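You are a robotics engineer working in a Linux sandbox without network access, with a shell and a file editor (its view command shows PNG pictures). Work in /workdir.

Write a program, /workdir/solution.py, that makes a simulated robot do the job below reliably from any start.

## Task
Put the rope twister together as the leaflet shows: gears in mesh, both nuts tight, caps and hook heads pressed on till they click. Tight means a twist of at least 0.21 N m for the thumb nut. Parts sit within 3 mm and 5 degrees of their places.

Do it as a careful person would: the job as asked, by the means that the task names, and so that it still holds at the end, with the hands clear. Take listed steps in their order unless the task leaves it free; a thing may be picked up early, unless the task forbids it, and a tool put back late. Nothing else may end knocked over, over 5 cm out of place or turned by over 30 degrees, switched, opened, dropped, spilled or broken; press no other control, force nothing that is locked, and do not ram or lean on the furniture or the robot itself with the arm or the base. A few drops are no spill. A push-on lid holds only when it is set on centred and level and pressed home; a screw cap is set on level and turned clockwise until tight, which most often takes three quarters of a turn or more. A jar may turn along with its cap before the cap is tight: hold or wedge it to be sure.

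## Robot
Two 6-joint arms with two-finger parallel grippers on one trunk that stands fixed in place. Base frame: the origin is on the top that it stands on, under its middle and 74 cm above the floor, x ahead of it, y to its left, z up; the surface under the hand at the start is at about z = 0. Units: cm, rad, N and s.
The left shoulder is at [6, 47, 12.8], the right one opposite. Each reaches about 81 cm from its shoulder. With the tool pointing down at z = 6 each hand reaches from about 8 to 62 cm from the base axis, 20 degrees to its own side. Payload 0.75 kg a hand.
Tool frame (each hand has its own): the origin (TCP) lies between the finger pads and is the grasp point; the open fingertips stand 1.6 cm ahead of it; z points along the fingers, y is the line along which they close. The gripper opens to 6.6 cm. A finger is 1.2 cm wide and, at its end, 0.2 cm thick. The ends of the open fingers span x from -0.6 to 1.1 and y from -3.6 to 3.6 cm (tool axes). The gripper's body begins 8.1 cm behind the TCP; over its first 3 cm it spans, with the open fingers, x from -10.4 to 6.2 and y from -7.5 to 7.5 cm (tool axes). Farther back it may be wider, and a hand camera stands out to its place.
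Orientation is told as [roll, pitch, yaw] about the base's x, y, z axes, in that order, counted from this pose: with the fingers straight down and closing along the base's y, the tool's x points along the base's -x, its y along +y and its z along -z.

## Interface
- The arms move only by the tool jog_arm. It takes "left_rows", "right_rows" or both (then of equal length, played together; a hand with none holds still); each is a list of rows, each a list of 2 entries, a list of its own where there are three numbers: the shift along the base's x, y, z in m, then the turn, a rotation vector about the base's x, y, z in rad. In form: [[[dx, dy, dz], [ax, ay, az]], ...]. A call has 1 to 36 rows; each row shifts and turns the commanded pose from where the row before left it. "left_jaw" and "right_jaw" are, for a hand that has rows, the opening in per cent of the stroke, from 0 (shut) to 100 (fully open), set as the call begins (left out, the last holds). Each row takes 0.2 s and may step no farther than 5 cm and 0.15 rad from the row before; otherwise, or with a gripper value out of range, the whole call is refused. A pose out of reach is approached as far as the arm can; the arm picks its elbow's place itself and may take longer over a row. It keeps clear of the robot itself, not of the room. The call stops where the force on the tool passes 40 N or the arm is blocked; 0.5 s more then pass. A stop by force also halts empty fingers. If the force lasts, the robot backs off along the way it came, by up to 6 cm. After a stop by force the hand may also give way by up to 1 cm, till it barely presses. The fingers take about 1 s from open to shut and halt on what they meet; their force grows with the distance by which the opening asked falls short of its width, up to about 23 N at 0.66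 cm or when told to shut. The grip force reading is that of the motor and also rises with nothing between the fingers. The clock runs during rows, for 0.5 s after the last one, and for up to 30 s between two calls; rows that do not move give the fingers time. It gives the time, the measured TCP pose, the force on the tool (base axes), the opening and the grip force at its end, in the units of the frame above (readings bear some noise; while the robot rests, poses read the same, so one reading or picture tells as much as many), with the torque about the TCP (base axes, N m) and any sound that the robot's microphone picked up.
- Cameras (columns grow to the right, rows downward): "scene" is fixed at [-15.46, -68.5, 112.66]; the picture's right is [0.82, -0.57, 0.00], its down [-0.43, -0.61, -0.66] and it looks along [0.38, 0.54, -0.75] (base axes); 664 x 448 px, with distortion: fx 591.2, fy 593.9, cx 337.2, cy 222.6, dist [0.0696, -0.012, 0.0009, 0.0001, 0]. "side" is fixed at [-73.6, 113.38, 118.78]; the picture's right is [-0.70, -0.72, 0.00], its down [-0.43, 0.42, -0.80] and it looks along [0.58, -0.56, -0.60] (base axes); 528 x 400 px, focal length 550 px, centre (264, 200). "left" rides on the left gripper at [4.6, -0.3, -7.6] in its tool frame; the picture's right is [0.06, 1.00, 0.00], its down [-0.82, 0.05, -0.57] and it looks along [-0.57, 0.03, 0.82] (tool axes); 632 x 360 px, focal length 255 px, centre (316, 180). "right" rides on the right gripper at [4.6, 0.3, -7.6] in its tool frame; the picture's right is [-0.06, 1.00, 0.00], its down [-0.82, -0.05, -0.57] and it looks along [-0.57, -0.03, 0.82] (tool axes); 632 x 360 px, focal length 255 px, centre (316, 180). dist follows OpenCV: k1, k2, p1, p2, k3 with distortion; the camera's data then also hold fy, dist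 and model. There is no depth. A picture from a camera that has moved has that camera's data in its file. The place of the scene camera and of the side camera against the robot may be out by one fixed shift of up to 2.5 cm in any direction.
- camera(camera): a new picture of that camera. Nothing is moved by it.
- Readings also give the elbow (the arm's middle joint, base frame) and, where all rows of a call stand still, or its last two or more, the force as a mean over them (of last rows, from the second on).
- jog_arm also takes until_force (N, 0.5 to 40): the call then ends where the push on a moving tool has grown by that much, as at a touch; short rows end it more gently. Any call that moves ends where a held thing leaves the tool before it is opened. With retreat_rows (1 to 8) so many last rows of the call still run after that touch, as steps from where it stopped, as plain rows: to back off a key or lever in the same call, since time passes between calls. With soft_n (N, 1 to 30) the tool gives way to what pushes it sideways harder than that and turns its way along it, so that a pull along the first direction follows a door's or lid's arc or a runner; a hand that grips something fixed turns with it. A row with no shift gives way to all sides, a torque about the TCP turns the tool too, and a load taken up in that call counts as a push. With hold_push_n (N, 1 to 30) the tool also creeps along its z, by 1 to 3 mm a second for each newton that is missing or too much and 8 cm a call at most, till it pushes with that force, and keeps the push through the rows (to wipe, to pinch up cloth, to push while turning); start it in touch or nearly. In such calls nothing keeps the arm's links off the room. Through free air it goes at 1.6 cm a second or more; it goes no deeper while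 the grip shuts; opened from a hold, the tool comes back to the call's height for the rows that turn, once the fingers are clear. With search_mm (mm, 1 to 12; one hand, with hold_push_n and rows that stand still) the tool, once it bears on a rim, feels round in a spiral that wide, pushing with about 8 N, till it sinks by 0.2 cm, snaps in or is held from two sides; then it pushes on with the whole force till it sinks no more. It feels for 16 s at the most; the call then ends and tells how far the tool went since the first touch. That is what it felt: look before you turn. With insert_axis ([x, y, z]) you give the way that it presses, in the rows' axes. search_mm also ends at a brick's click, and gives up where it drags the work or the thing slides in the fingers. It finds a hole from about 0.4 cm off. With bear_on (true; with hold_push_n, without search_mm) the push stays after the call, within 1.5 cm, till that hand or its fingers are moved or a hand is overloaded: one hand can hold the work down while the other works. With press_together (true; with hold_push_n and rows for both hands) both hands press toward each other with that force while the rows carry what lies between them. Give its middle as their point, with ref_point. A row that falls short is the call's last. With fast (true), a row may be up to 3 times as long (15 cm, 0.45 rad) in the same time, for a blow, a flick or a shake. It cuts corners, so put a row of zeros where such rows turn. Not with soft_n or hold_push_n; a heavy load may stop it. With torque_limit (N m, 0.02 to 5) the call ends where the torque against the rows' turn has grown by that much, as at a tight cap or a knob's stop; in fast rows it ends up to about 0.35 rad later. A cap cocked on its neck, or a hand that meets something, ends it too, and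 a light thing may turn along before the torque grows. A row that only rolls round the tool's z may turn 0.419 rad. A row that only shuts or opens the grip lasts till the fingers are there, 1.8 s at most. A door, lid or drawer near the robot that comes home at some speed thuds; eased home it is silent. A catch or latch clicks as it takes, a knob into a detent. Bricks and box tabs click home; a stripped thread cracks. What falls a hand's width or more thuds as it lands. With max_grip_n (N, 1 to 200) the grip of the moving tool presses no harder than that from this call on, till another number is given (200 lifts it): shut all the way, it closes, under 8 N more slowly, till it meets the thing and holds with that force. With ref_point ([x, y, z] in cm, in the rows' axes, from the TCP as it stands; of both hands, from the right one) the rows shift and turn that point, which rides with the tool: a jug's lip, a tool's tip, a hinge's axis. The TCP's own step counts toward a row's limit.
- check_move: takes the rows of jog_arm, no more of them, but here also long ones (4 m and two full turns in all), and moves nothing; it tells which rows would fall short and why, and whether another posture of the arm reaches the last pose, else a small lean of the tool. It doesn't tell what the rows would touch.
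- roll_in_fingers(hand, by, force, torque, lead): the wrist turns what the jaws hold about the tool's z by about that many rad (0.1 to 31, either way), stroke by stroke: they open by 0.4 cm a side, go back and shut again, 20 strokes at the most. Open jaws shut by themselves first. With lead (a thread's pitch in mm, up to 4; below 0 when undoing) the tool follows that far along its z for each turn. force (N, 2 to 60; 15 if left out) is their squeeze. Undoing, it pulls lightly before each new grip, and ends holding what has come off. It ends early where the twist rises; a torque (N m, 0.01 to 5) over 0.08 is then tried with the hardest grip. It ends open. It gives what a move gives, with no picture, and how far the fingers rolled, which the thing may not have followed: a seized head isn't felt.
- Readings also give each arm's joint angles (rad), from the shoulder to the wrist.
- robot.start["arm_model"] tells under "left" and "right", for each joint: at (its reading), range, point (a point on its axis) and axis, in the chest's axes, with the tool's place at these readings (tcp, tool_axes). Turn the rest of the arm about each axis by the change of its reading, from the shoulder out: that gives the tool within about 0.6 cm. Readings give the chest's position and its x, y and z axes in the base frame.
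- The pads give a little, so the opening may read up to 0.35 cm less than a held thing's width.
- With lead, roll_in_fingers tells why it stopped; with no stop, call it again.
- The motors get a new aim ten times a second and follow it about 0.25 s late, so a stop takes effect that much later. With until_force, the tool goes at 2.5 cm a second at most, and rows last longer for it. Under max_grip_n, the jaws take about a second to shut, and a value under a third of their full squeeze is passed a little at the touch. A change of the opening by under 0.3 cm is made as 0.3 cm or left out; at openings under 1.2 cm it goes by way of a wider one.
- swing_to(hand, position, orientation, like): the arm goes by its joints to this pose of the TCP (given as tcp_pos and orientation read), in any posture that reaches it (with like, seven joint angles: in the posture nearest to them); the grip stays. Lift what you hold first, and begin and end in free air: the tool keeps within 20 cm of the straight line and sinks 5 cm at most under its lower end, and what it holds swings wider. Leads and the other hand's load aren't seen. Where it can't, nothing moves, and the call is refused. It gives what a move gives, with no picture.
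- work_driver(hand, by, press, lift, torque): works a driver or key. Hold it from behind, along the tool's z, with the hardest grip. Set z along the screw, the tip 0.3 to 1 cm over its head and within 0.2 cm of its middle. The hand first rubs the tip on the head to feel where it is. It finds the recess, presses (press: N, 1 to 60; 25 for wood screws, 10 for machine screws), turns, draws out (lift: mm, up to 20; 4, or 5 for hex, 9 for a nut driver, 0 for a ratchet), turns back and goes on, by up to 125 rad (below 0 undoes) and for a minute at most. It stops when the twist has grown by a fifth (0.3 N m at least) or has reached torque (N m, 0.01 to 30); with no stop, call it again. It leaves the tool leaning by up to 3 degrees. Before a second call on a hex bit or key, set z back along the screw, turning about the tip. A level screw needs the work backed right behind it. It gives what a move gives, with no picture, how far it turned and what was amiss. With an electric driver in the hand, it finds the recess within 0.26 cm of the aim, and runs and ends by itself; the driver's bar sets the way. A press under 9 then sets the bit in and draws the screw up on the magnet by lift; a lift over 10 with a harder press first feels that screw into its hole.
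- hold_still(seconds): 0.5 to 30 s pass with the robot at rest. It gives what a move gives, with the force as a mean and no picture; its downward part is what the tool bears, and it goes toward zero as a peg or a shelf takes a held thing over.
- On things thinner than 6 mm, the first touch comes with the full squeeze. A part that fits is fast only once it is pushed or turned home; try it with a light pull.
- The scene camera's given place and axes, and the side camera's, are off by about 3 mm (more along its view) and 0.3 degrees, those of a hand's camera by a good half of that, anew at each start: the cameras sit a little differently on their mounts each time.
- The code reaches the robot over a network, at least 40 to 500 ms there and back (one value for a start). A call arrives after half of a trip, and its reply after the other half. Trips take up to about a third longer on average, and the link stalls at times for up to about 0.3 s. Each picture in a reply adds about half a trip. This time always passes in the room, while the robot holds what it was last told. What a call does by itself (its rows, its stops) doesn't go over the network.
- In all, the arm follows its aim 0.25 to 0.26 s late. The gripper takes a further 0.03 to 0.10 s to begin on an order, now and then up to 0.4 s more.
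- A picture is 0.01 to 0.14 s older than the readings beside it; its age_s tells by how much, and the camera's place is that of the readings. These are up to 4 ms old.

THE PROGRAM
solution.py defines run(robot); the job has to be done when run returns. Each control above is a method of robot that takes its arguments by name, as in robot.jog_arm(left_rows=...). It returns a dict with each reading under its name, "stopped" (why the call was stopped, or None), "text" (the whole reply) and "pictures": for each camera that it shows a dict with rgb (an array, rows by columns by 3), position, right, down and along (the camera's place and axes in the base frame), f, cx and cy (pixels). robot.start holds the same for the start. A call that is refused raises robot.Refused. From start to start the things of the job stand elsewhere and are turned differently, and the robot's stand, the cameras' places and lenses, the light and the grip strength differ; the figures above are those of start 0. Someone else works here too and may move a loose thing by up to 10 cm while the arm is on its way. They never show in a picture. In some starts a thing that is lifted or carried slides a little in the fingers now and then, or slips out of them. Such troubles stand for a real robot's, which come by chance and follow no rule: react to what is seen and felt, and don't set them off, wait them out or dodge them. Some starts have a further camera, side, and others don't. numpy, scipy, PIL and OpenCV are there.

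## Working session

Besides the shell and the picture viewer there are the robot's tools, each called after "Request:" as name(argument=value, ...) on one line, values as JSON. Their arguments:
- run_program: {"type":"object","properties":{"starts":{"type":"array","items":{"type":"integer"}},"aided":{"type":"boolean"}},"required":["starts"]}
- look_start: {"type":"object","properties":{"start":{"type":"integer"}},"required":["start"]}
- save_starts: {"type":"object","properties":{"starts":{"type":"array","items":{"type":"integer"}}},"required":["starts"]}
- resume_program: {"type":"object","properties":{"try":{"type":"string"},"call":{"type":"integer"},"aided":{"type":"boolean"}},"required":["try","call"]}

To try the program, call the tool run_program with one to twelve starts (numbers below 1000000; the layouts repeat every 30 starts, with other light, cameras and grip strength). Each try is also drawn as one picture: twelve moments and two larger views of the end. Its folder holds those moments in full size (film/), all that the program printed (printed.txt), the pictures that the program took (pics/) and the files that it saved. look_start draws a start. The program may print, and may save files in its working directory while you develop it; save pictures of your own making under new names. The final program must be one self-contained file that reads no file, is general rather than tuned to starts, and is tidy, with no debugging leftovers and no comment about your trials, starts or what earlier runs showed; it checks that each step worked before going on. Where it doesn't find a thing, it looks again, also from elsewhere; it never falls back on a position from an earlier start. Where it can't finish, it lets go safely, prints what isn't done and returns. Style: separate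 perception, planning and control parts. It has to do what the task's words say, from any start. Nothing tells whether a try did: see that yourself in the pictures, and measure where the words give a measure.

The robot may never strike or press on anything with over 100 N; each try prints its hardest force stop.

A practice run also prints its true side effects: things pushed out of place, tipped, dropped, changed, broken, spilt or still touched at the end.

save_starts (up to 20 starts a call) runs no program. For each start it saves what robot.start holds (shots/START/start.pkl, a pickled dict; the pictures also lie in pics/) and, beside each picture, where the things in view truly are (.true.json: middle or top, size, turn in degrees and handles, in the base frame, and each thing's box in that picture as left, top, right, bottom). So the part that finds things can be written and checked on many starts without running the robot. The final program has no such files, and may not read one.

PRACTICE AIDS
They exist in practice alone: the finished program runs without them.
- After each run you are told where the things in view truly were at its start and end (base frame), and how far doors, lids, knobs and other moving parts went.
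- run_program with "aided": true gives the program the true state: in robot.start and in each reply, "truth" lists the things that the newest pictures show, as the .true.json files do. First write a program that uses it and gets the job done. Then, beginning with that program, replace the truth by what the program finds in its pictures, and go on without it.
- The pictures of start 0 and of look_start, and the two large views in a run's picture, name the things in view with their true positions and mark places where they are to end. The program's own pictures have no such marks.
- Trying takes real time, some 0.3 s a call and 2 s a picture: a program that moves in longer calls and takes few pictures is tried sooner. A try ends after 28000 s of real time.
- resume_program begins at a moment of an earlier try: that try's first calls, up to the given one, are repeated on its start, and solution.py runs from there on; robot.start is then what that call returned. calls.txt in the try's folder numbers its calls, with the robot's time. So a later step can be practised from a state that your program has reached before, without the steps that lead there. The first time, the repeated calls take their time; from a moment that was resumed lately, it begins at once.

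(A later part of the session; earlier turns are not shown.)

View /tmp/v.png

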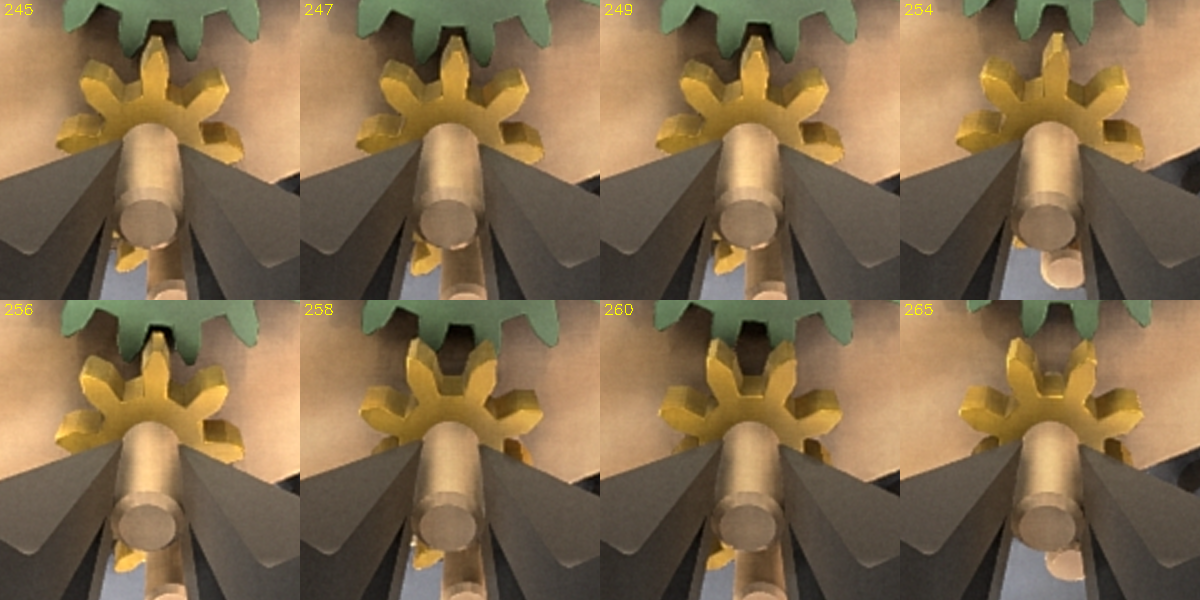

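```bash
cd /workdir && grep -v 'sight\|miss\|descended\|^#' runs/033_start45/log.txt | awk '/filled 3/,0' | grep -v 'follow\|again\|down\|pinched\|load' | head -30 | cut -c1-150; grep -h 'LOWER small' runs/0{24,26,29,30,32,33}_*/log.txt | awk '{print $4}' | sort | uniq -c; grep 'LOWER.*False' runs/0{26,29,30,32,33}_*/log.txt | grep -v 026_start9 | cut -d/ -f2- | sed 's/.log.txt//'
```

```text
== checkpoint 380 filled 3 small gear real 768 cpu 50
PICK small gear left [43.00 9.82 0.00] yaw 14 tilt 0.0 lean 0.00 cost 2.9 
!! TROUBLE no small gear is to be seen within reach
INSPECT small gear none 0.19 TRUE [39.0, 12.1, 3.8] yaw -120.0 tilt 0
!! TROUBLE no small gear is to be seen within reach
INSPECT small gear none 0.17 TRUE [39.0, 12.1, 3.8] yaw -120.0 tilt 0
!! TROUBLE no small gear is to be seen within reach
INSPECT small gear none 0.18 TRUE [39.0, 12.1, 3.8] yaw -120.0 tilt 0
!! TROUBLE no small gear is to be seen within reach
INSPECT small gear none 0.18 TRUE [39.0, 12.1, 3.8] yaw -120.0 tilt 0
!! TROUBLE no small gear is to be seen within reach
INSPECT small gear none 0.16 TRUE [39.0, 12.1, 3.8] yaw -120.0 tilt 0
!! TROUBLE no small gear is to be seen within reach
INSPECT small gear none 0.14 TRUE [39.0, 12.1, 3.8] yaw -120.0 tilt 0
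!! TROUBLE no small gear is to be seen within reach
INSPECT small gear none 0.14 TRUE [39.0, 12.1, 3.8] yaw -120.0 tilt 0
!! TROUBLE no small gear is to be seen within reach
INSPECT small gear none 0.18 TRUE [39.0, 12.1, 3.8] yaw -120.0 tilt 0
!! TROUBLE no small gear is to be seen within reach
INSPECT small gear none 0.17 TRUE [39.0, 12.1, 3.8] yaw -120.0 tilt 0
!! TROUBLE no small gear is to be seen within reach
INSPECT small gear none 0.15 TRUE [39.0, 12.1, 3.8] yaw -120.0 tilt 0
!! TROUBLE the small gear would not go home (no small gear is to be seen within reach)
Traceback (most recent call last):
  File "/workdir/tools/harness.py", line 49, in guarded
    try: fn(R)
         ~~^^^
  File "/workdir/tools/drops.py", line 16, in main
    for seat in SEATS[:k]: a.fill(seat)
                           ~~~~~~^^^^^^
026_start6:LOWER small gear False h 0.99 (0.0 -0.6 9.9|-5 -7 7)
026_start7:LOWER small gear False h 0.90 (1.6 -0.9 9.0|-3 -9 -0)
030_start23:LOWER axle cap False h 0.47 (3.0 -0.9 8.7|-8 10 -0)
033_start37:LOWER small gear False h 0.91 (3.2 -1.1 9.1|-5 -14 -6)
033_start42:LOWER spacer False h 3.14 (0.6 -1.2 31.4|3 -6 0)
033_start45:LOWER small gear False h 0.43 (1.1 -0.1 4.3|-2 -14 7)
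033_start45:LOWER small gear False h 0.97 (0.7 -1.1 9.7|1 -3 3)
033_start45:LOWER small gear False h 1.06 (1.2 -0.0 10.6|7 1 2)
```

```bash
cd /workdir && grep -v 'sight\|miss\|descended' runs/033_start45/log.txt | awk '/filled 1 /,/filled 2 /' | grep -v 'again\|down\|pinched\|  load' | awk '/LOWER/{f=1} f||/follow|PICK|SETDOWN/' | head -34 | cut -c1-175
```

```text
PICK small gear left [25.75 -4.87 0.00] yaw 13 tilt 0.0 lean 0.00 cost 0.6 
  follow True 0.95 (0.0 0.0 -0.3|-3 -6 -3) [25.66 -5.05 4.52] yaw 13 tilt 1.0 TRUE [26.1, -4.7, 6.5] yaw 58.0 tilt 1
  follow True 0.48 (1.6 1.2 14.7|-17 -112 9) [38.33 11.90 5.08] yaw -167 tilt 4.3 TRUE [38.8, 12.0, 8.4] yaw -141.0 tilt 4
  follow True 0.43 (1.8 -0.3 -4.6|3 2 14) [38.62 11.93 3.43] yaw -167 tilt 2.4 TRUE [39.5, 11.9, 6.3] yaw -140.0 tilt 8
  follow True 0.57 (1.7 0.2 -4.4|-6 0 -5) [38.72 11.78 3.79] yaw -166 tilt 0.4 TRUE [39.6, 11.8, 6.2] yaw -139.0 tilt 7
LOWER small gear False h 0.43 (1.1 -0.1 4.3|-2 -14 7)
# 174 t331 jog_ l 3 [ 0.11 -0.12  0.88]  -> [40.41, 11.53, 5.51] F [3.1, -1.2, 10.8] op 1.05  
# 175 t332 jog_ l 3 [ 0.36 -0.28  4.87]  -> [40.48, 11.43, 7.93] F [0.0, 0.4, -3.5] op 1.05  
# 176 t335 jog_ l 11 [-0.37  0.29 -2.78]  -> [40.39, 11.52, 7.57] F [1.8, -0.9, 2.1] op 1.05  
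  follow True 0.46 (-0.4 -6.3 17.4|49 -203 25) [38.30 11.21 2.62] yaw -166 tilt 11.9 TRUE [39.6, 11.8, 6.7] yaw -139.0 tilt 15
# 178 t339 jog_ l 13 [ 1.22 -0.28  0.35]  -> [41.6, 11.24, 7.91] F [1.9, -2.4, 3.7] op 1.05  
  follow True 0.56 (1.5 0.7 -4.8|1 -90 -13) [38.82 11.73 3.80] yaw -165 tilt 5.4 TRUE [40.8, 11.6, 7.3] yaw -137.0 tilt 26
# 180 t344 jog_ l 14 [ 0.25 -0.26 -0.69]  -> [41.82, 11.06, 7.12] F [0.9, -0.3, 2.0] op 1.05  
  follow True 0.71 (0.8 0.1 -3.0|-6 0 -6) [38.74 11.77 3.62] yaw -166 tilt 0.6 TRUE [41.0, 11.5, 6.6] yaw -136.0 tilt 32
  lined (0, 0) (-0.1 0.4 2.2|10 2 7)
# 182 t346 jog_ l 4 [-0.03  0.05 -1.32]  -> [41.42, 10.97, 5.06] F [7.9, -11.3, 7.0] op 1.05  
# 183 t347 jog_ l 1 [-0.    0.   -0.08]  -> [41.4, 10.97, 5.03] F [0.8, -1.4, 2.3] op 1.05  
LOWER small gear True h -0.24 (-4.7 -0.1 -2.4|21 10 2)
# 184 t348 jog_ l 3 [-0.1   0.09 -0.16]  -> [41.35, 10.97, 4.9] F [11.8, -13.5, 8.0] op 1.05  
# 185 t350 jog_ l 1 [0. 0. 0.] {'left_jaw': 28.79} -> [41.38, 11.02, 4.9] F [-1.3, -0.8, 0.6] op 1.95  
# 186 t352 jog_ l 6 [-0.16 -0.4   7.3 ]  -> [41.39, 10.79, 12.48] F [-5.0, 4.3, 0.4] op 1.95  
# 188 t356 jog_ l 14 [-2.03  1.54 -1.11] {'left_jaw': 100.0} -> [39.44, 12.26, 10.07] F [8.6, -8.7, 0.3] op 6.59  
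# 190 t364 jog_ l 32 [-0.46 -0.31 -0.34] {'left_jaw': 100.0} -> [38.88, 12.19, 11.3] F [-1.6, 2.3, 1.1] op 6.59  
INSPECT small gear none 0.41 TRUE [40.5, 11.5, 4.4] yaw -137.0 tilt 31
# 192 t370 jog_ l 24 [-10.44  28.3    9.71]  -> [28.84, 40.12, 21.18] F [6.8, -2.0, 2.4] op 6.59  
# 193 t374 jog_ r 16 [-21.05  22.97   2.7 ] {'right_jaw': 100.0} -> [9.9, -12.37, 23.54] F [0.7, 0.5, -4.4] op 6.59  
# 195 t377 jog_ r 7 [16.04 -1.37  0.01] {'right_jaw': 100.0} -> [25.35, -13.78, 24.48] F [-4.4, -5.9, -4.4] op 6.59  
# 197 t379 jog_ r 5 [ 7.29  1.39 -1.79] {'right_jaw': 100.0} -> [32.8, -12.12, 23.15] F [0.8, 1.8, 3.1] op 6.59  
# 199 t382 jog_ r 6 [ 9.48 -6.89  0.8 ] {'right_jaw': 100.0} -> [42.23, -18.92, 23.4] F [-6.5, -4.3, -3.3] op 6.59  
# 201 t388 jog_ r 23 [ 0.62 -5.22 -3.87] {'right_jaw': 100.0} -> [42.89, -24.38, 19.62] F [-8.7, -4.1, -4.3] op 6.59  
# 203 t390 jog_ r 5 [ 0.74  6.31 -2.36] {'right_jaw': 100.0} -> [44.04, -18.05, 17.82] F [0.9, 0.4, 4.0] op 6.59  
# 205 t393 jog_ r 7 [-15.    -2.98   4.2 ] {'right_jaw': 100.0} -> [29.13, -20.9, 20.37] F [0.3, -0.1, -5.1] op 6.59  
# 207 t396 jog_ r 7 [  1.87 -14.36   0.1 ]  -> [31.05, -35.1, 21.41] F [7.5, 3.6, 2.6] op 6.59  
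# 208 t398 jog_ l 8 [  1.16 -21.75  -1.27] {'left_jaw': 100.0} -> [29.8, 18.9, 19.86] F [-4.7, 6.2, -3.9] op 6.59  
```

```bash
cd /workdir; wc -l src/*; ls tools runs | head -100
```

```text
  104 src/a_geometry.py
  232 src/b_models.py
  220 src/c_edges.py
  208 src/d_arm_model.py
  129 src/e_bench.py
  127 src/f_parts.py
  117 src/g_watch.py
  314 src/h_plan.py
  185 src/m_arm.py
  375 src/p_control.py
 2011 total
runs:
003_start0
004_start0
005_start0
006_start1
006_start4
006_start9
007_start9
008_start0
009_start0
010_start0
011_start0
012_start0
013_start0
014_start0
015_start0
016_start0
017_start0
018_start0
019_start0
020_start0
021_start1
021_start11
021_start14
021_start17
021_start2
021_start22
021_start26
021_start28
021_start3
021_start5
022_start1
022_start2
022_start3
023_start1
023_start3
024_start10
024_start11
024_start12
024_start3
024_start4
024_start5
024_start6
024_start7
024_start8
024_start9
025_start3
026_start10
026_start11
026_start12
026_start3
026_start4
026_start5
026_start6
026_start7
026_start8
026_start9
027_start0
028_start0
029_start10
029_start14
029_start3
029_start9
030_start13
030_start15
030_start16
030_start18
030_start19
030_start20
030_start21
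030_start23
030_start24
030_start25
030_start27
030_start29
031_start13
032_start13
033_start36
033_start37
033_start38
033_start39
033_start40
033_start41
033_start42
033_start43
033_start44
033_start45
033_start46
033_start47

tools:
__pycache__
ba_plate.py
build.py
calib.py
core.py
cover.py
data.py
dbg.py
det0.py
```

```bash
cd /workdir; cat src/a_geometry.py src/b_models.py src/c_edges.py
```

```text
"""Assembles the rope twister with the two arms, guided by the hand cameras.

Lengths are in cm, angles in rad, and poses are 4 x 4 matrices. The file has five parts:
geometry, the models of the things, perception, planning and control.
"""
import re
from contextlib import suppress
from dataclasses import dataclass
from functools import cached_property, lru_cache

import cv2
import numpy as np
from scipy.spatial.transform import Rotation

# ======================================================================================
# Geometry
# ======================================================================================

UP = np.array([0.0, 0.0, 1.0])
FINGERS_DOWN = np.diag([-1.0, 1.0, -1.0])


def norm(v):
    return float(np.linalg.norm(v))


def unit(v):
    return v / np.maximum(np.linalg.norm(v, axis=-1, keepdims=True), 1e-12)


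def wrap(angle, period=2 * np.pi):
    return (angle + period / 2) % period - period / 2


def polar(radius, angle):
    return np.stack([radius * np.cos(angle), radius * np.sin(angle)], axis=-1)


def turn(vector):
    """The rotation matrix of a rotation vector."""
    return cv2.Rodrigues(np.asarray(vector, float))[0]


def turn_vector(matrix):
    return Rotation.from_matrix(matrix).as_rotvec()


def pose(rotation, position):
    out = np.eye(4)
    out[:3, :3], out[:3, 3] = rotation, position
    return out


def inverse(frame):
    return pose(frame[:3, :3].T, -frame[:3, :3].T @ frame[:3, 3])


def nudge(step):
    """The pose of a shift followed by a rotation vector."""
    return pose(turn(step[3:6]), step[:3])


def upright(x, y, z=0.0, yaw=0.0):
    return pose(turn(UP * yaw), (x, y, z))


def raised(frame, height):
    return upright(0, 0, height) @ frame


def bearing(origin, point):
    return float(np.arctan2(point[1] - origin[1], point[0] - origin[0]))


def heading_of(tool):
    """Where a hand heads: the way from its camera's side across its fingers."""
    return float(np.arctan2(-tool[0, 1], tool[1, 1]))


def yaw_of(frame):
    return float(np.arctan2(frame[1, 0], frame[0, 0]))


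def tilt_of(frame):
    return float(np.arccos(np.clip(frame[2, 2], -1, 1)))


def apply(frame, points):
    return np.asarray(points, float) @ frame[:3, :3].T + frame[:3, 3]


def difference(goal, frame):
    """The shift and the rotation vector, in the outer axes, from a frame to a goal."""
    return np.r_[goal[:3, 3] - frame[:3, 3], turn_vector(goal[:3, :3] @ frame[:3, :3].T)]


def signed_distance(mask):
    """How many cells each cell is from the edge of a mask, negative inside."""
    return cv2.distanceTransform(1 - mask, cv2.DIST_L2, 5) - cv2.distanceTransform(mask, cv2.DIST_L2, 5)


def jacobian(function, x, step=1e-5):
    value = function(x)
    return value, np.stack([(function(x + step * e) - value) / step for e in np.eye(len(x))], axis=1)


# ======================================================================================
# Models of the things
# ======================================================================================

class Prism:
    """An upright solid: a flat outline between two heights."""

    GRID = 0.04

    def __init__(self, outline, low, high, spacing=0.15, rims=(True, True)):
        self.low, self.high, self.rims = low, high, rims
        self.outline = np.asarray(outline, float)
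        self.points, self.tangents = self._resample(spacing)
        self.corner = self.outline.min(axis=0) - 0.6
        size = np.ceil((self.outline.max(axis=0) + 0.6 - self.corner) / self.GRID).astype(int)
        mask = np.zeros(size[::-1], np.uint8)
        cv2.fillPoly(mask, [np.round((self.outline - self.corner) / self.GRID * 16).astype(np.int32)], 1, shift=4)
        self.field = self.GRID * signed_distance(mask)

    def _resample(self, spacing):
        closed = np.vstack([self.outline, self.outline[:1]])
        run = np.r_[0, np.cumsum(np.linalg.norm(np.diff(closed, axis=0), axis=1))]
        count = int(run[-1] / spacing)
        at = (np.arange(count) + 0.5) * run[-1] / count

        def point(s):
            return np.stack([np.interp(s % run[-1], run, c) for c in closed.T], axis=1)
        chord = point(at + 0.4 * spacing) - point(at - 0.4 * spacing)
        straight = np.linalg.norm(chord, axis=1) > 0.76 * spacing
        return point(at)[straight], unit(chord[straight])

    def distance(self, xy):
        """The signed distance from the outline, negative inside."""
        cell = (xy - self.corner) / self.GRID
        held = np.clip(cell, 0, np.array(self.field.shape[::-1]) - 1)
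        index = np.rint(held).astype(int)
        return self.field[index[..., 1], index[..., 0]] + self.GRID * np.linalg.norm(cell - held, axis=-1)

    def gap(self, start, end):
        """How near the flat segments from start to end come to the outline."""
        share = np.linspace(0, 1, 10)[:, None, None]
        return self.distance(start + share * (end - start)).min(axis=0)

    def edges(self, eye):
        """Points and tangents of the edges that face the eye."""
        outward = np.c_[self.tangents[:, 1], -self.tangents[:, 0]]
        facing = np.sum(outward * (eye[:2] - self.points), axis=1) > 0
        keep = [facing & self.rims[0], np.full(len(facing), self.rims[1])]
        points = [np.c_[self.points[k], np.full(k.sum(), z)] for k, z in zip(keep, (self.low, self.high))]
        return np.vstack(points), np.vstack([np.c_[self.tangents[k], np.zeros(k.sum())] for k in keep])


class Drum(Prism):
    """An upright cylinder; its top rim may be chamfered."""

    def __init__(self, radius, low, high, centre=(0, 0), rims=(True, True), chamfer=0.0):
        self.low, self.high, self.rims = low, high, rims
        self.radius, self.centre, self.chamfer = radius, np.array(centre, float), chamfer
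        angles = np.linspace(0, 2 * np.pi, max(14, int(radius * 42)), endpoint=False)
        self.outline = self.points = self.centre + polar(radius, angles)
        self.tangents = polar(1.0, angles + np.pi / 2)

    def distance(self, xy):
        return np.linalg.norm(xy - self.centre, axis=-1) - self.radius

    def gap(self, start, end):
        run = end - start
        share = np.sum((self.centre - start) * run, axis=1) / np.maximum(np.sum(run * run, axis=1), 1e-12)
        return self.distance(start + np.clip(share, 0, 1)[:, None] * run)

    def edges(self, eye):
        points, tangents = super().edges(eye)
        away = eye[:2] - self.centre
        top = points[:, 2] == self.high
        if self.chamfer:
            radial = unit(points[top, :2] - self.centre)
            beyond = self.radius - radial @ away
            outer = (beyond > 0) & (beyond < eye[2] - self.high)
            points[top, 2] -= self.chamfer * outer
            points[top, :2] -= self.chamfer * radial * ~outer[:, None]
        length = self.high - self.chamfer - self.low
        if norm(away) > 2 * self.radius and length > 0.3:
            heights = self.low + np.arange(0.12, length - 0.08, 0.18)
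            for side in (-1, 1):
                angle = np.arctan2(away[1], away[0]) + side * np.arccos(self.radius / norm(away))
                flank = np.tile(self.centre + polar(self.radius, angle), (len(heights), 1))
                points = np.vstack([points, np.c_[flank, heights]])
                tangents = np.vstack([tangents, np.tile(UP * side, (len(heights), 1))])
        return points, tangents


class Shape:
    """A thing made of upright solids, with round marks (bores, screw heads) on their tops."""

    def __init__(self, solids, marks=()):
        self.solids = solids
        self.marks = [Drum(r, z, z, (x, y), rims=(False, True)) for x, y, z, r in marks]
        self.radius = max(np.linalg.norm(s.outline, axis=1).max() for s in solids)
        self.height = max(s.high for s in solids)
        self.levels = np.array([(s.low, s.high) for s in solids])
        self.boxes = np.array([(s.outline.min(axis=0), s.outline.max(axis=0)) for s in solids])

    def hides(self, points, eye, margin):
        """Which of the points lie behind this shape, grown by the margin, as seen from the eye."""
        hidden = np.zeros(len(points), bool)
        ray = eye - points
        rise = np.where(np.abs(ray[:, 2]) < 1e-6, 1e-6, ray[:, 2])
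        levels = self.levels[..., None] + [[-margin], [margin]]
        shares = np.clip(np.sort((levels - points[:, 2]) / rise, axis=1), 0, 1)
        ends = points[:, :2] + shares[..., None] * ray[:, :2]
        near = (shares[:, 1] > shares[:, 0]) & np.all(
            (ends.max(axis=1) > self.boxes[:, :1] - margin) & (ends.min(axis=1) < self.boxes[:, 1:] + margin), axis=2)
        for i in np.flatnonzero(near.any(axis=1)):
            hidden[near[i]] |= self.solids[i].gap(*ends[i][:, near[i]]) < margin
        return hidden

    def edges(self, eye):
        """Points, tangents and feature numbers of the edges that the eye sees."""
        found = [feature.edges(eye) for feature in self.solids + self.marks]
        points, tangents = np.vstack([f[0] for f in found]), np.vstack([f[1] for f in found])
        feature = np.repeat(np.arange(len(found)), [len(f[0]) for f in found])
        seen = ~self.hides(points, eye, -0.07)
        return points[seen], tangents[seen], feature[seen]


BASE_TOP = 1.8
PIN_CIRCLE = 5.2
CRANK_AXLE = np.array([6.8, 0.0])
SHORT_PINS = polar(PIN_CIRCLE, np.radians([60, 180, 300]))
STUDS = polar(PIN_CIRCLE, np.radians([120, 240]))
AXLE_HEIGHT, PIN_HEIGHT, STUD_HEIGHT = 4.4, 1.1, 3.3
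BASE_OUTLINE = np.array([[-8.5, -8], [12.5, -8], [12.5, 8], [-8.5, 8]])

BASE = Shape(
    [Prism(BASE_OUTLINE, -1.6, 0, spacing=0.3)]
    + [Drum(0.4, 0, AXLE_HEIGHT, c, chamfer=0.1) for c in ((0, 0), CRANK_AXLE)]
    + [Drum(0.25, 0, PIN_HEIGHT, c, chamfer=0.1) for c in SHORT_PINS]
    + [Drum(0.38, 0, STUD_HEIGHT, c, chamfer=0.08) for c in STUDS],
    [(x, y, 0.0, 0.43) for x in (-7.25, 11.25) for y in (-6.75, 6.75)])


def toothed(count, tip, root_width):
    """The outline of a gear of module 0.4, with a tooth on its x axis."""
    pitch = 0.2 * count
    flank = np.array([[np.sqrt((pitch - 0.5) ** 2 - root_width ** 2), root_width], [pitch, 0.255], [tip, 0.07]])
    tooth = np.vstack([flank * (1, -1), flank[::-1]])
    return np.vstack([tooth @ turn(UP * 2 * np.pi * k / count)[:2, :2].T for k in range(count)])


def lobed(count, radius, depth):
    angles = np.linspace(0, 2 * np.pi, 80, endpoint=False)
    return polar(radius + depth * np.cos(count * angles), angles)


def ring_sector(inner, outer, half_angle):
    angles = np.linspace(-half_angle, half_angle, 90)
    return np.vstack([polar(outer, angles), polar(inner, angles[::-1])])


@dataclass(frozen=True, eq=False)
class Kind:
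    """A kind of part. It looks the same after a turn by its period (0: after any turn).

    The fingers close on it over its width, with their tips at the grip point. Its top is lighter
    and yellower than the table by amounts within the two ranges of its tone."""
    name: str
    count: int
    shape: Shape
    width: float
    grip: tuple
    period: float = 0.0
    teeth: int = 0
    spike: Drum = None
    tone: tuple = ((-9, 9), (-9, 9))

    @cached_property
    def bulk(self):
        """The shape with what stands out of it but is too thin to fit."""
        return Shape(self.shape.solids + [self.spike] * bool(self.spike))

    @property
    def top(self):
        return self.bulk.height


CENTRE_GEAR = Kind("centre gear", 1, Shape(
    [Prism(toothed(18, 3.92, 0.305), 0.03, 1.18), Drum(1.185, 1.18, 3.4, chamfer=0.09)], [(0, 0, 3.4, 0.41)]),
    width=2.4, grip=(0, 0, 1.55), period=2 * np.pi / 18, teeth=18)
SMALL_GEAR = Kind("small gear", 3, Shape(
    [Prism(toothed(8, 1.94, 0.225), 0.03, 1.18, spacing=0.1), Drum(0.6, 1.18, 4.03, chamfer=0.15)]),
    width=1.2, grip=(0, 0, 1.7), period=2 * np.pi / 8, teeth=8)
CRANK_GEAR = Kind("crank gear", 1, Shape(
    [Prism(toothed(16, 3.54, 0.3), 0.04, 1.19), Drum(1.18, 1.19, 3.42, chamfer=0.09),
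     Prism([[0.85, -0.78], [4.2, -0.78], [4.2, 0.78], [0.85, 0.78]], 2.53, 3.31),
     Drum(0.85, 3.31, 6.41, (3.49, 0), chamfer=0.3)], [(0, 0, 3.42, 0.415)]),
    width=2.4, grip=(0, 0, 1.55), period=2 * np.pi, teeth=16)
SPACER = Kind("spacer", 2, Shape([Drum(0.895, 0, 1.22)], [(0, 0, 1.22, 0.455)]),
              width=1.8, grip=(0, 0, 0.35), tone=((-0.12, 9), (-9, 0.18)))
HORSESHOE = Kind("horseshoe plate", 1, Shape(
    [Prism(ring_sector(3.71, 6.73, 2.375), 0, 1.03, spacing=0.25)],
    [(*polar(PIN_CIRCLE, k * np.pi / 3), 1.03, 0.45 if k % 2 else 0.65) for k in range(-2, 3)]),
    width=3.0, grip=(PIN_CIRCLE, 0, 0.3), period=2 * np.pi)
NUT = Kind("thumb nut", 2, Shape(
    [Prism(lobed(5, 1.282, 0.137), 0.43, 1.77, spacing=0.12), Drum(0.9, 0, 0.43, rims=(True, False))],
    [(0, 0, 1.77, 0.42)]), width=2.85, grip=(0, 0, 0.45), period=2 * np.pi / 5)
CAP = Kind("axle cap", 2, Shape([Drum(0.875, 0, 1.5, chamfer=0.075)]),
           width=1.8, grip=(0, 0, 0.4), tone=((-9, -0.12), (-9, 0.18)))
HOOK = Kind("hook head", 3, Shape([Drum(1.0, 0, 2.05, chamfer=0.095)]),
            width=2.0, grip=(0, 0, 0.45), spike=Drum(0.85, 2.05, 4.1), tone=((-0.3, 9), (0.06, 9)))
KINDS = (CENTRE_GEAR, SMALL_GEAR, CRANK_GEAR, SPACER, HORSESHOE, NUT, CAP, HOOK)

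TRUNK, TRUNK_SETBACK = ((5.3, 10.0), (3.2, 99.0)), np.array([6.0, 0.0])
WORK_SPAN = 42.0
ARM_FOOT, FOOT_RIM = ((10.6, 1.5), (6.8, 17.0)), 11.8
LEAFLET_WIDTH, LEAFLET_DEPTH, LEAFLET_HEIGHT, LEAFLET_SLOPE = 42.0, 19.5, 26.5, 2.0


@dataclass(eq=False)
class Thing:
    kind: Kind
    pose: np.ndarray

    @property
    def xy(self):
        return self.pose[:2, 3]

    def covers(self, xy, margin=0.0):
        """Whether a spot lies under the thing, seen from above."""
        local = apply(inverse(self.pose), [*xy, 0])[:2]
        return min(solid.distance(local) for solid in self.kind.shape.solids) < margin


# ======================================================================================
# Perception: pictures and edge fitting
# ======================================================================================

NOMINAL_MOUNT = {"left": nudge([4.66, -0.275, -7.593, -0.4901, -0.4619, 1.4597]),
                 "right": nudge([4.645, 0.28, -7.62, -0.4687, -0.4981, 1.5744])}
FINGER_EDGES = np.array([[[0.60, -0.007, 1.625], [-0.05, -0.007, 1.625]],
                         [[-0.24, 0.012, 1.445], [-2.18, 0.555, -3.887]],
                         [[0.824, 0.243, 1.543], [1.424, 1.543, -1.436]]])
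FINGER_HULLS = (np.array([[1.0, 0, 1.63], [-0.17, 0, 1.63], [-2.9, 0.76, -5.9], [-2.9, 9, -5.9], [1.85, 2.45, -3.5]]),
                np.array([[2.93, 0.6, -4.69], [2.93, 9, -4.69], [-2.9, 9, -5.9], [-2.9, 0.76, -5.9]]))
PIXEL_NOISE = 0.45


def on_fingers(points, opening):
    """Points of one shut finger, placed on both fingers at an opening."""
    return [(points + [0, opening / 2, 0]) * [1, side, 1] for side in (-1, 1)]


class Picture:
    """A hand camera's picture with its lens and the readings that go with it."""

    def __init__(self, data, opening):
        self.rgb, self.opening = data["rgb"], opening
        self.given_lens = self.lens = np.array([data["f"], data["cx"] - 0.5, data["cy"] - 0.5, 0.0])
        axes = Rotation.from_matrix(np.array([data["right"], data["down"], data["along"]]).T).as_matrix()
        self.given_pose = self.pose = pose(axes, data["position"])
        self.open = np.ones(self.rgb.shape[:2], bool)

    @property
    @lru_cache(maxsize=4)
    def smooth(self):
        return cv2.GaussianBlur(self.rgb.astype(np.float32), (0, 0), 0.6)

    def project(self, points, lens=None):
        """The pixels of points given in the camera's frame."""
        focal, cx, cy, bend = self.lens if lens is None else lens
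        flat = points[:, :2] / np.maximum(points[:, 2:], 0.3)
        spread = np.minimum(np.sum(flat * flat, axis=1, keepdims=True), 3)
        return focal * flat * (1 + bend * spread) + (cx, cy)

    def pixels(self, points):
        return self.project(apply(inverse(self.pose), points))

    def on_level(self, pixels, height):
        """Where the rays through the pixels meet a level plane."""
        flat = (np.asarray(pixels, float) - self.lens[1:3]) / self.lens[0]
        flat = flat / (1 + self.lens[3] * np.sum(flat * flat, axis=1, keepdims=True))
        rays = np.c_[flat, np.ones(len(flat))] @ self.pose[:3, :3].T
        return self.pose[:3, 3] + rays * (height - self.pose[2, 3]) / np.minimum(rays[:, 2:], -1e-3)

    def cover_fingers(self, mount):
        mask = np.zeros(self.open.shape, np.uint8)
        for hull in FINGER_HULLS:
            for points in on_fingers(hull, self.opening):
                cv2.fillPoly(mask, [np.rint(self.project(apply(inverse(mount), points))).astype(np.int32)], 1)
        self.open = cv2.dilate(mask, cv2.getStructuringElement(cv2.MORPH_ELLIPSE, (7, 7))) == 0

    def shows(self, pixels, border=3):
        rows, columns = self.open.shape
        inside = np.all((pixels >= border) & (pixels <= (columns - 1 - border, rows - 1 - border)), axis=1)
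        index = np.rint(np.clip(pixels, 0, (columns - 1, rows - 1))).astype(int)
        return inside & self.open[index[:, 1], index[:, 0]]

    def quality(self, points):
        """How well the picture shows each point: 1 from near and steeply above, 0 if not at all."""
        seen_from, ray = apply(inverse(self.pose), points), self.pose[:3, 3] - points
        distance = np.linalg.norm(ray, axis=1)
        shown = self.shows(self.project(seen_from)) & (seen_from[:, 2] > 3)
        return shown * np.clip((ray[:, 2] / distance - 0.5) / 0.3, 0, 1) * np.minimum(25 / distance, 1) ** 3

    def sample(self, pixels, image=None):
        grid = pixels.astype(np.float32)
        return cv2.remap(self.smooth if image is None else image, grid[..., 0], grid[..., 1],
                         cv2.INTER_CUBIC, borderMode=cv2.BORDER_REPLICATE)

    def edge_maps(self, corner, size):
        """For each of eight directions, how much each pixel of a window looks like an edge across it."""
        def window(image):
            shift = np.array([[1, 0, -corner[0]], [0, 1, -corner[1]]], float)
            return cv2.warpAffine(image, shift, [int(n) for n in size], flags=cv2.INTER_NEAREST)
        shown = cv2.erode(window(self.open.astype(np.uint8)), np.ones((3, 3), np.uint8))
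        dx, dy = (cv2.Sobel(window(self.smooth), cv2.CV_32F, *order, scale=1 / 8) for order in ((1, 0), (0, 1)))
        xx, xy, yy = (np.einsum("ijk,ijk->ij", a, b) for a, b in ((dx, dx), (dx, dy), (dy, dy)))
        slopes = [np.sqrt(np.maximum(c * c * xx + 2 * c * s * xy + s * s * yy, 0))
                  for c, s in polar(1.0, np.arange(8) * np.pi / 8).tolist()]
        maps = [np.maximum(slopes[k] - slopes[k - 4] - 1.5, 0) for k in range(8)]
        return np.stack([m / (m + 8) * shown for m in maps])

    def find_edges(self, pixels, normals, reach):
        """The offset and the strength of the most likely colour edge along each normal."""
        steps = np.arange(-reach - 1, reach + 1.01, 0.5)
        line = pixels[:, None] + steps[:, None] * normals[:, None]
        along = np.c_[-normals[:, 1], normals[:, 0]][:, None]
        profile = sum(self.sample(line + k * along) for k in (-0.8, 0, 0.8)) / 3
        slope = np.linalg.norm(profile[:, 2:] - profile[:, :-2], axis=2)
        before, here, after = slope[:, :-2], slope[:, 1:-1], slope[:, 2:]
        merit = np.where((here >= before) & (here > after), here * np.exp(-0.75 * (steps[2:-2] / reach) ** 2), 0)
        best = np.arange(len(pixels)), merit.argmax(axis=1)
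        bend = np.minimum(before[best] - 2 * here[best] + after[best], -1e-6)
        offset = steps[2:-2][best[1]] + 0.5 * np.clip(0.5 * (before[best] - after[best]) / bend, -0.5, 0.5)
        return offset, np.where(merit[best] > 0, here[best], 0)


@dataclass
class Matches:
    """Model edge points and the picture's edges that were found near them."""
    points: np.ndarray
    pixels: np.ndarray
    normals: np.ndarray
    weights: np.ndarray
    feature: np.ndarray
    expected: np.ndarray

    def misfit(self, picture, to_camera, lens=None):
        return np.sum((picture.project(apply(to_camera, self.points), lens) - self.pixels) * self.normals, axis=1)


def visible_edges(picture, shape, to_camera, blockers=()):
    """Points, pixels, normals, feature numbers and scale (pixels per cm) of a shape's edges in view.

    Blockers are pairs of a shape and its pose in the camera's frame."""
    points, tangents, feature = shape.edges(inverse(to_camera)[:3, 3])
    seen_from = apply(to_camera, points)
    pixels = picture.project(seen_from)
    keep = picture.shows(pixels) & (seen_from[:, 2] > 2)
    for other, placed in blockers:
        local = inverse(placed)
        keep[keep] = ~other.hides(apply(local, seen_from[keep]), local[:3, 3], 0.09)
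    points, pixels = points[keep], pixels[keep]
    run = (picture.project(apply(to_camera, points + 0.01 * tangents[keep])) - pixels) / 0.01
    return points, pixels, unit(np.c_[run[:, 1], -run[:, 0]]), feature[keep], np.linalg.norm(run, axis=1)


def match(picture, shape, to_camera, reach, blockers=()):
    points, pixels, normals, feature, scale = visible_edges(picture, shape, to_camera, blockers)
    expected = np.minimum(scale / 14, 1)
    if not len(points):
        return Matches(points, pixels, normals, expected, feature, expected)
    offset, strength = picture.find_edges(pixels, normals, reach)
    weights = expected * np.clip((strength - 3) / 9, 0, 1)
    return Matches(points, pixels + offset[:, None] * normals, normals, weights, feature, expected)


def sweep(picture, shape, poses, reach, slack=1, blockers=()):
    """Slides each trial pose (in the camera's frame) over the picture by up to reach pixels.

    Returns the scores and the slid poses, best first. Slack is the misfit in pixels that goes unpunished."""
    views = [(to_camera, *visible_edges(picture, shape, to_camera, blockers)) for to_camera in poses]
    views = [view for view in views if len(view[1]) >= 8]
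    if not views:
        return []
    cells = np.rint(np.vstack([view[2] for view in views])).astype(int)
    corner = cells.min(axis=0) - reach - slack - 2
    maps = picture.edge_maps(corner, cells.max(axis=0) + reach + slack + 3 - corner)
    maps = np.array([cv2.blur(cv2.dilate(m, np.ones((2 * slack + 1,) * 2, np.uint8)), (3, 3)) for m in maps])
    steps = np.arange(-(reach // slack), reach // slack + 1) * slack
    shifts = np.stack(np.meshgrid(steps, steps), axis=-1).reshape(-1, 2)
    trials = []
    for to_camera, points, pixels, normals, _, scale in views:
        weights = np.minimum(scale / 14, 1)
        direction = np.rint(np.arctan2(normals[:, 1], normals[:, 0]) / (np.pi / 8)).astype(int) % 8
        cell = np.rint(pixels).astype(int) - corner
        index = np.ravel_multi_index((direction, cell[:, 1], cell[:, 0]), maps.shape)
        scores = maps.ravel()[index + (shifts @ (1, maps.shape[2]))[:, None]] @ weights / (weights.sum() + 5)
        middle = apply(to_camera, points).mean(axis=0)
        aim = middle / middle[2] + np.r_[shifts[scores.argmax()] / picture.lens[0], 0]
        trials.append((float(scores.max()), pose(turn(np.cross(unit(middle), unit(aim))), np.zeros(3)) @ to_camera))
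    return sorted(trials, key=lambda trial: -trial[0])


@dataclass
class Fit:
    """The outcome of an edge fit; support is the share of the expected edges that were found."""
    x: np.ndarray
    information: np.ndarray
    support: float
    amount: float
    matches: list


def fit_edges(views, start, spread, reaches, centre=None):
    """Finds the parameters that lay shapes over their pictures.

    A view is (picture, shape, placing, blockers); placing maps the parameters to the shape's
    pose in the camera's frame. The parameters are drawn to the centre (zero) within their spread."""
    x = np.array(start, float)
    centre = np.zeros(len(x)) if centre is None else centre
    prior = np.diag(np.asarray(spread, float) ** -2)
    for reach in reaches:
        found = [match(picture, shape, placing(x), reach, blockers) for picture, shape, placing, blockers in views]
        weights = np.concatenate([m.weights for m in found])

        def misfit(values):
            return np.concatenate([m.misfit(view[0], view[2](values)) for m, view in zip(found, views)])
        errors, slopes = jacobian(misfit, x)
        step, scale = np.zeros(len(x)), max(reach / 4, PIXEL_NOISE)
        for widening in (3, 1.5, 1, 1, 1):
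            trust = weights / (1 + ((errors + slopes @ step) / (scale * widening)) ** 2) / scale ** 2
            information = slopes.T @ (slopes * trust[:, None])
            step = -np.linalg.solve(information + prior, slopes.T @ (trust * errors) + prior @ (x - centre))
        x = x + step
    amount = float(np.sum(weights * (np.abs(errors + slopes @ step) < 1)))
    return Fit(x, information, amount / max(sum(m.expected.sum() for m in found), 1e-6), amount, found)


class Fingers:
    """The straight edges of both fingers at an opening, as a shape for the edge fit."""

    def __init__(self, opening):
        share = [np.linspace(0, 1, count)[:, None] for count in (8, 36, 24)]
        points = np.vstack([a + s * (b - a) for (a, b), s in zip(FINGER_EDGES, share)])
        tangents = np.vstack([np.tile(unit(b - a), (len(s), 1)) for (a, b), s in zip(FINGER_EDGES, share)])
        self.points = np.vstack(on_fingers(points, opening))
        self.tangents = np.vstack(on_fingers(tangents, 0))

    def edges(self, eye):
        return self.points, self.tangents, np.zeros(len(self.points), int)
```

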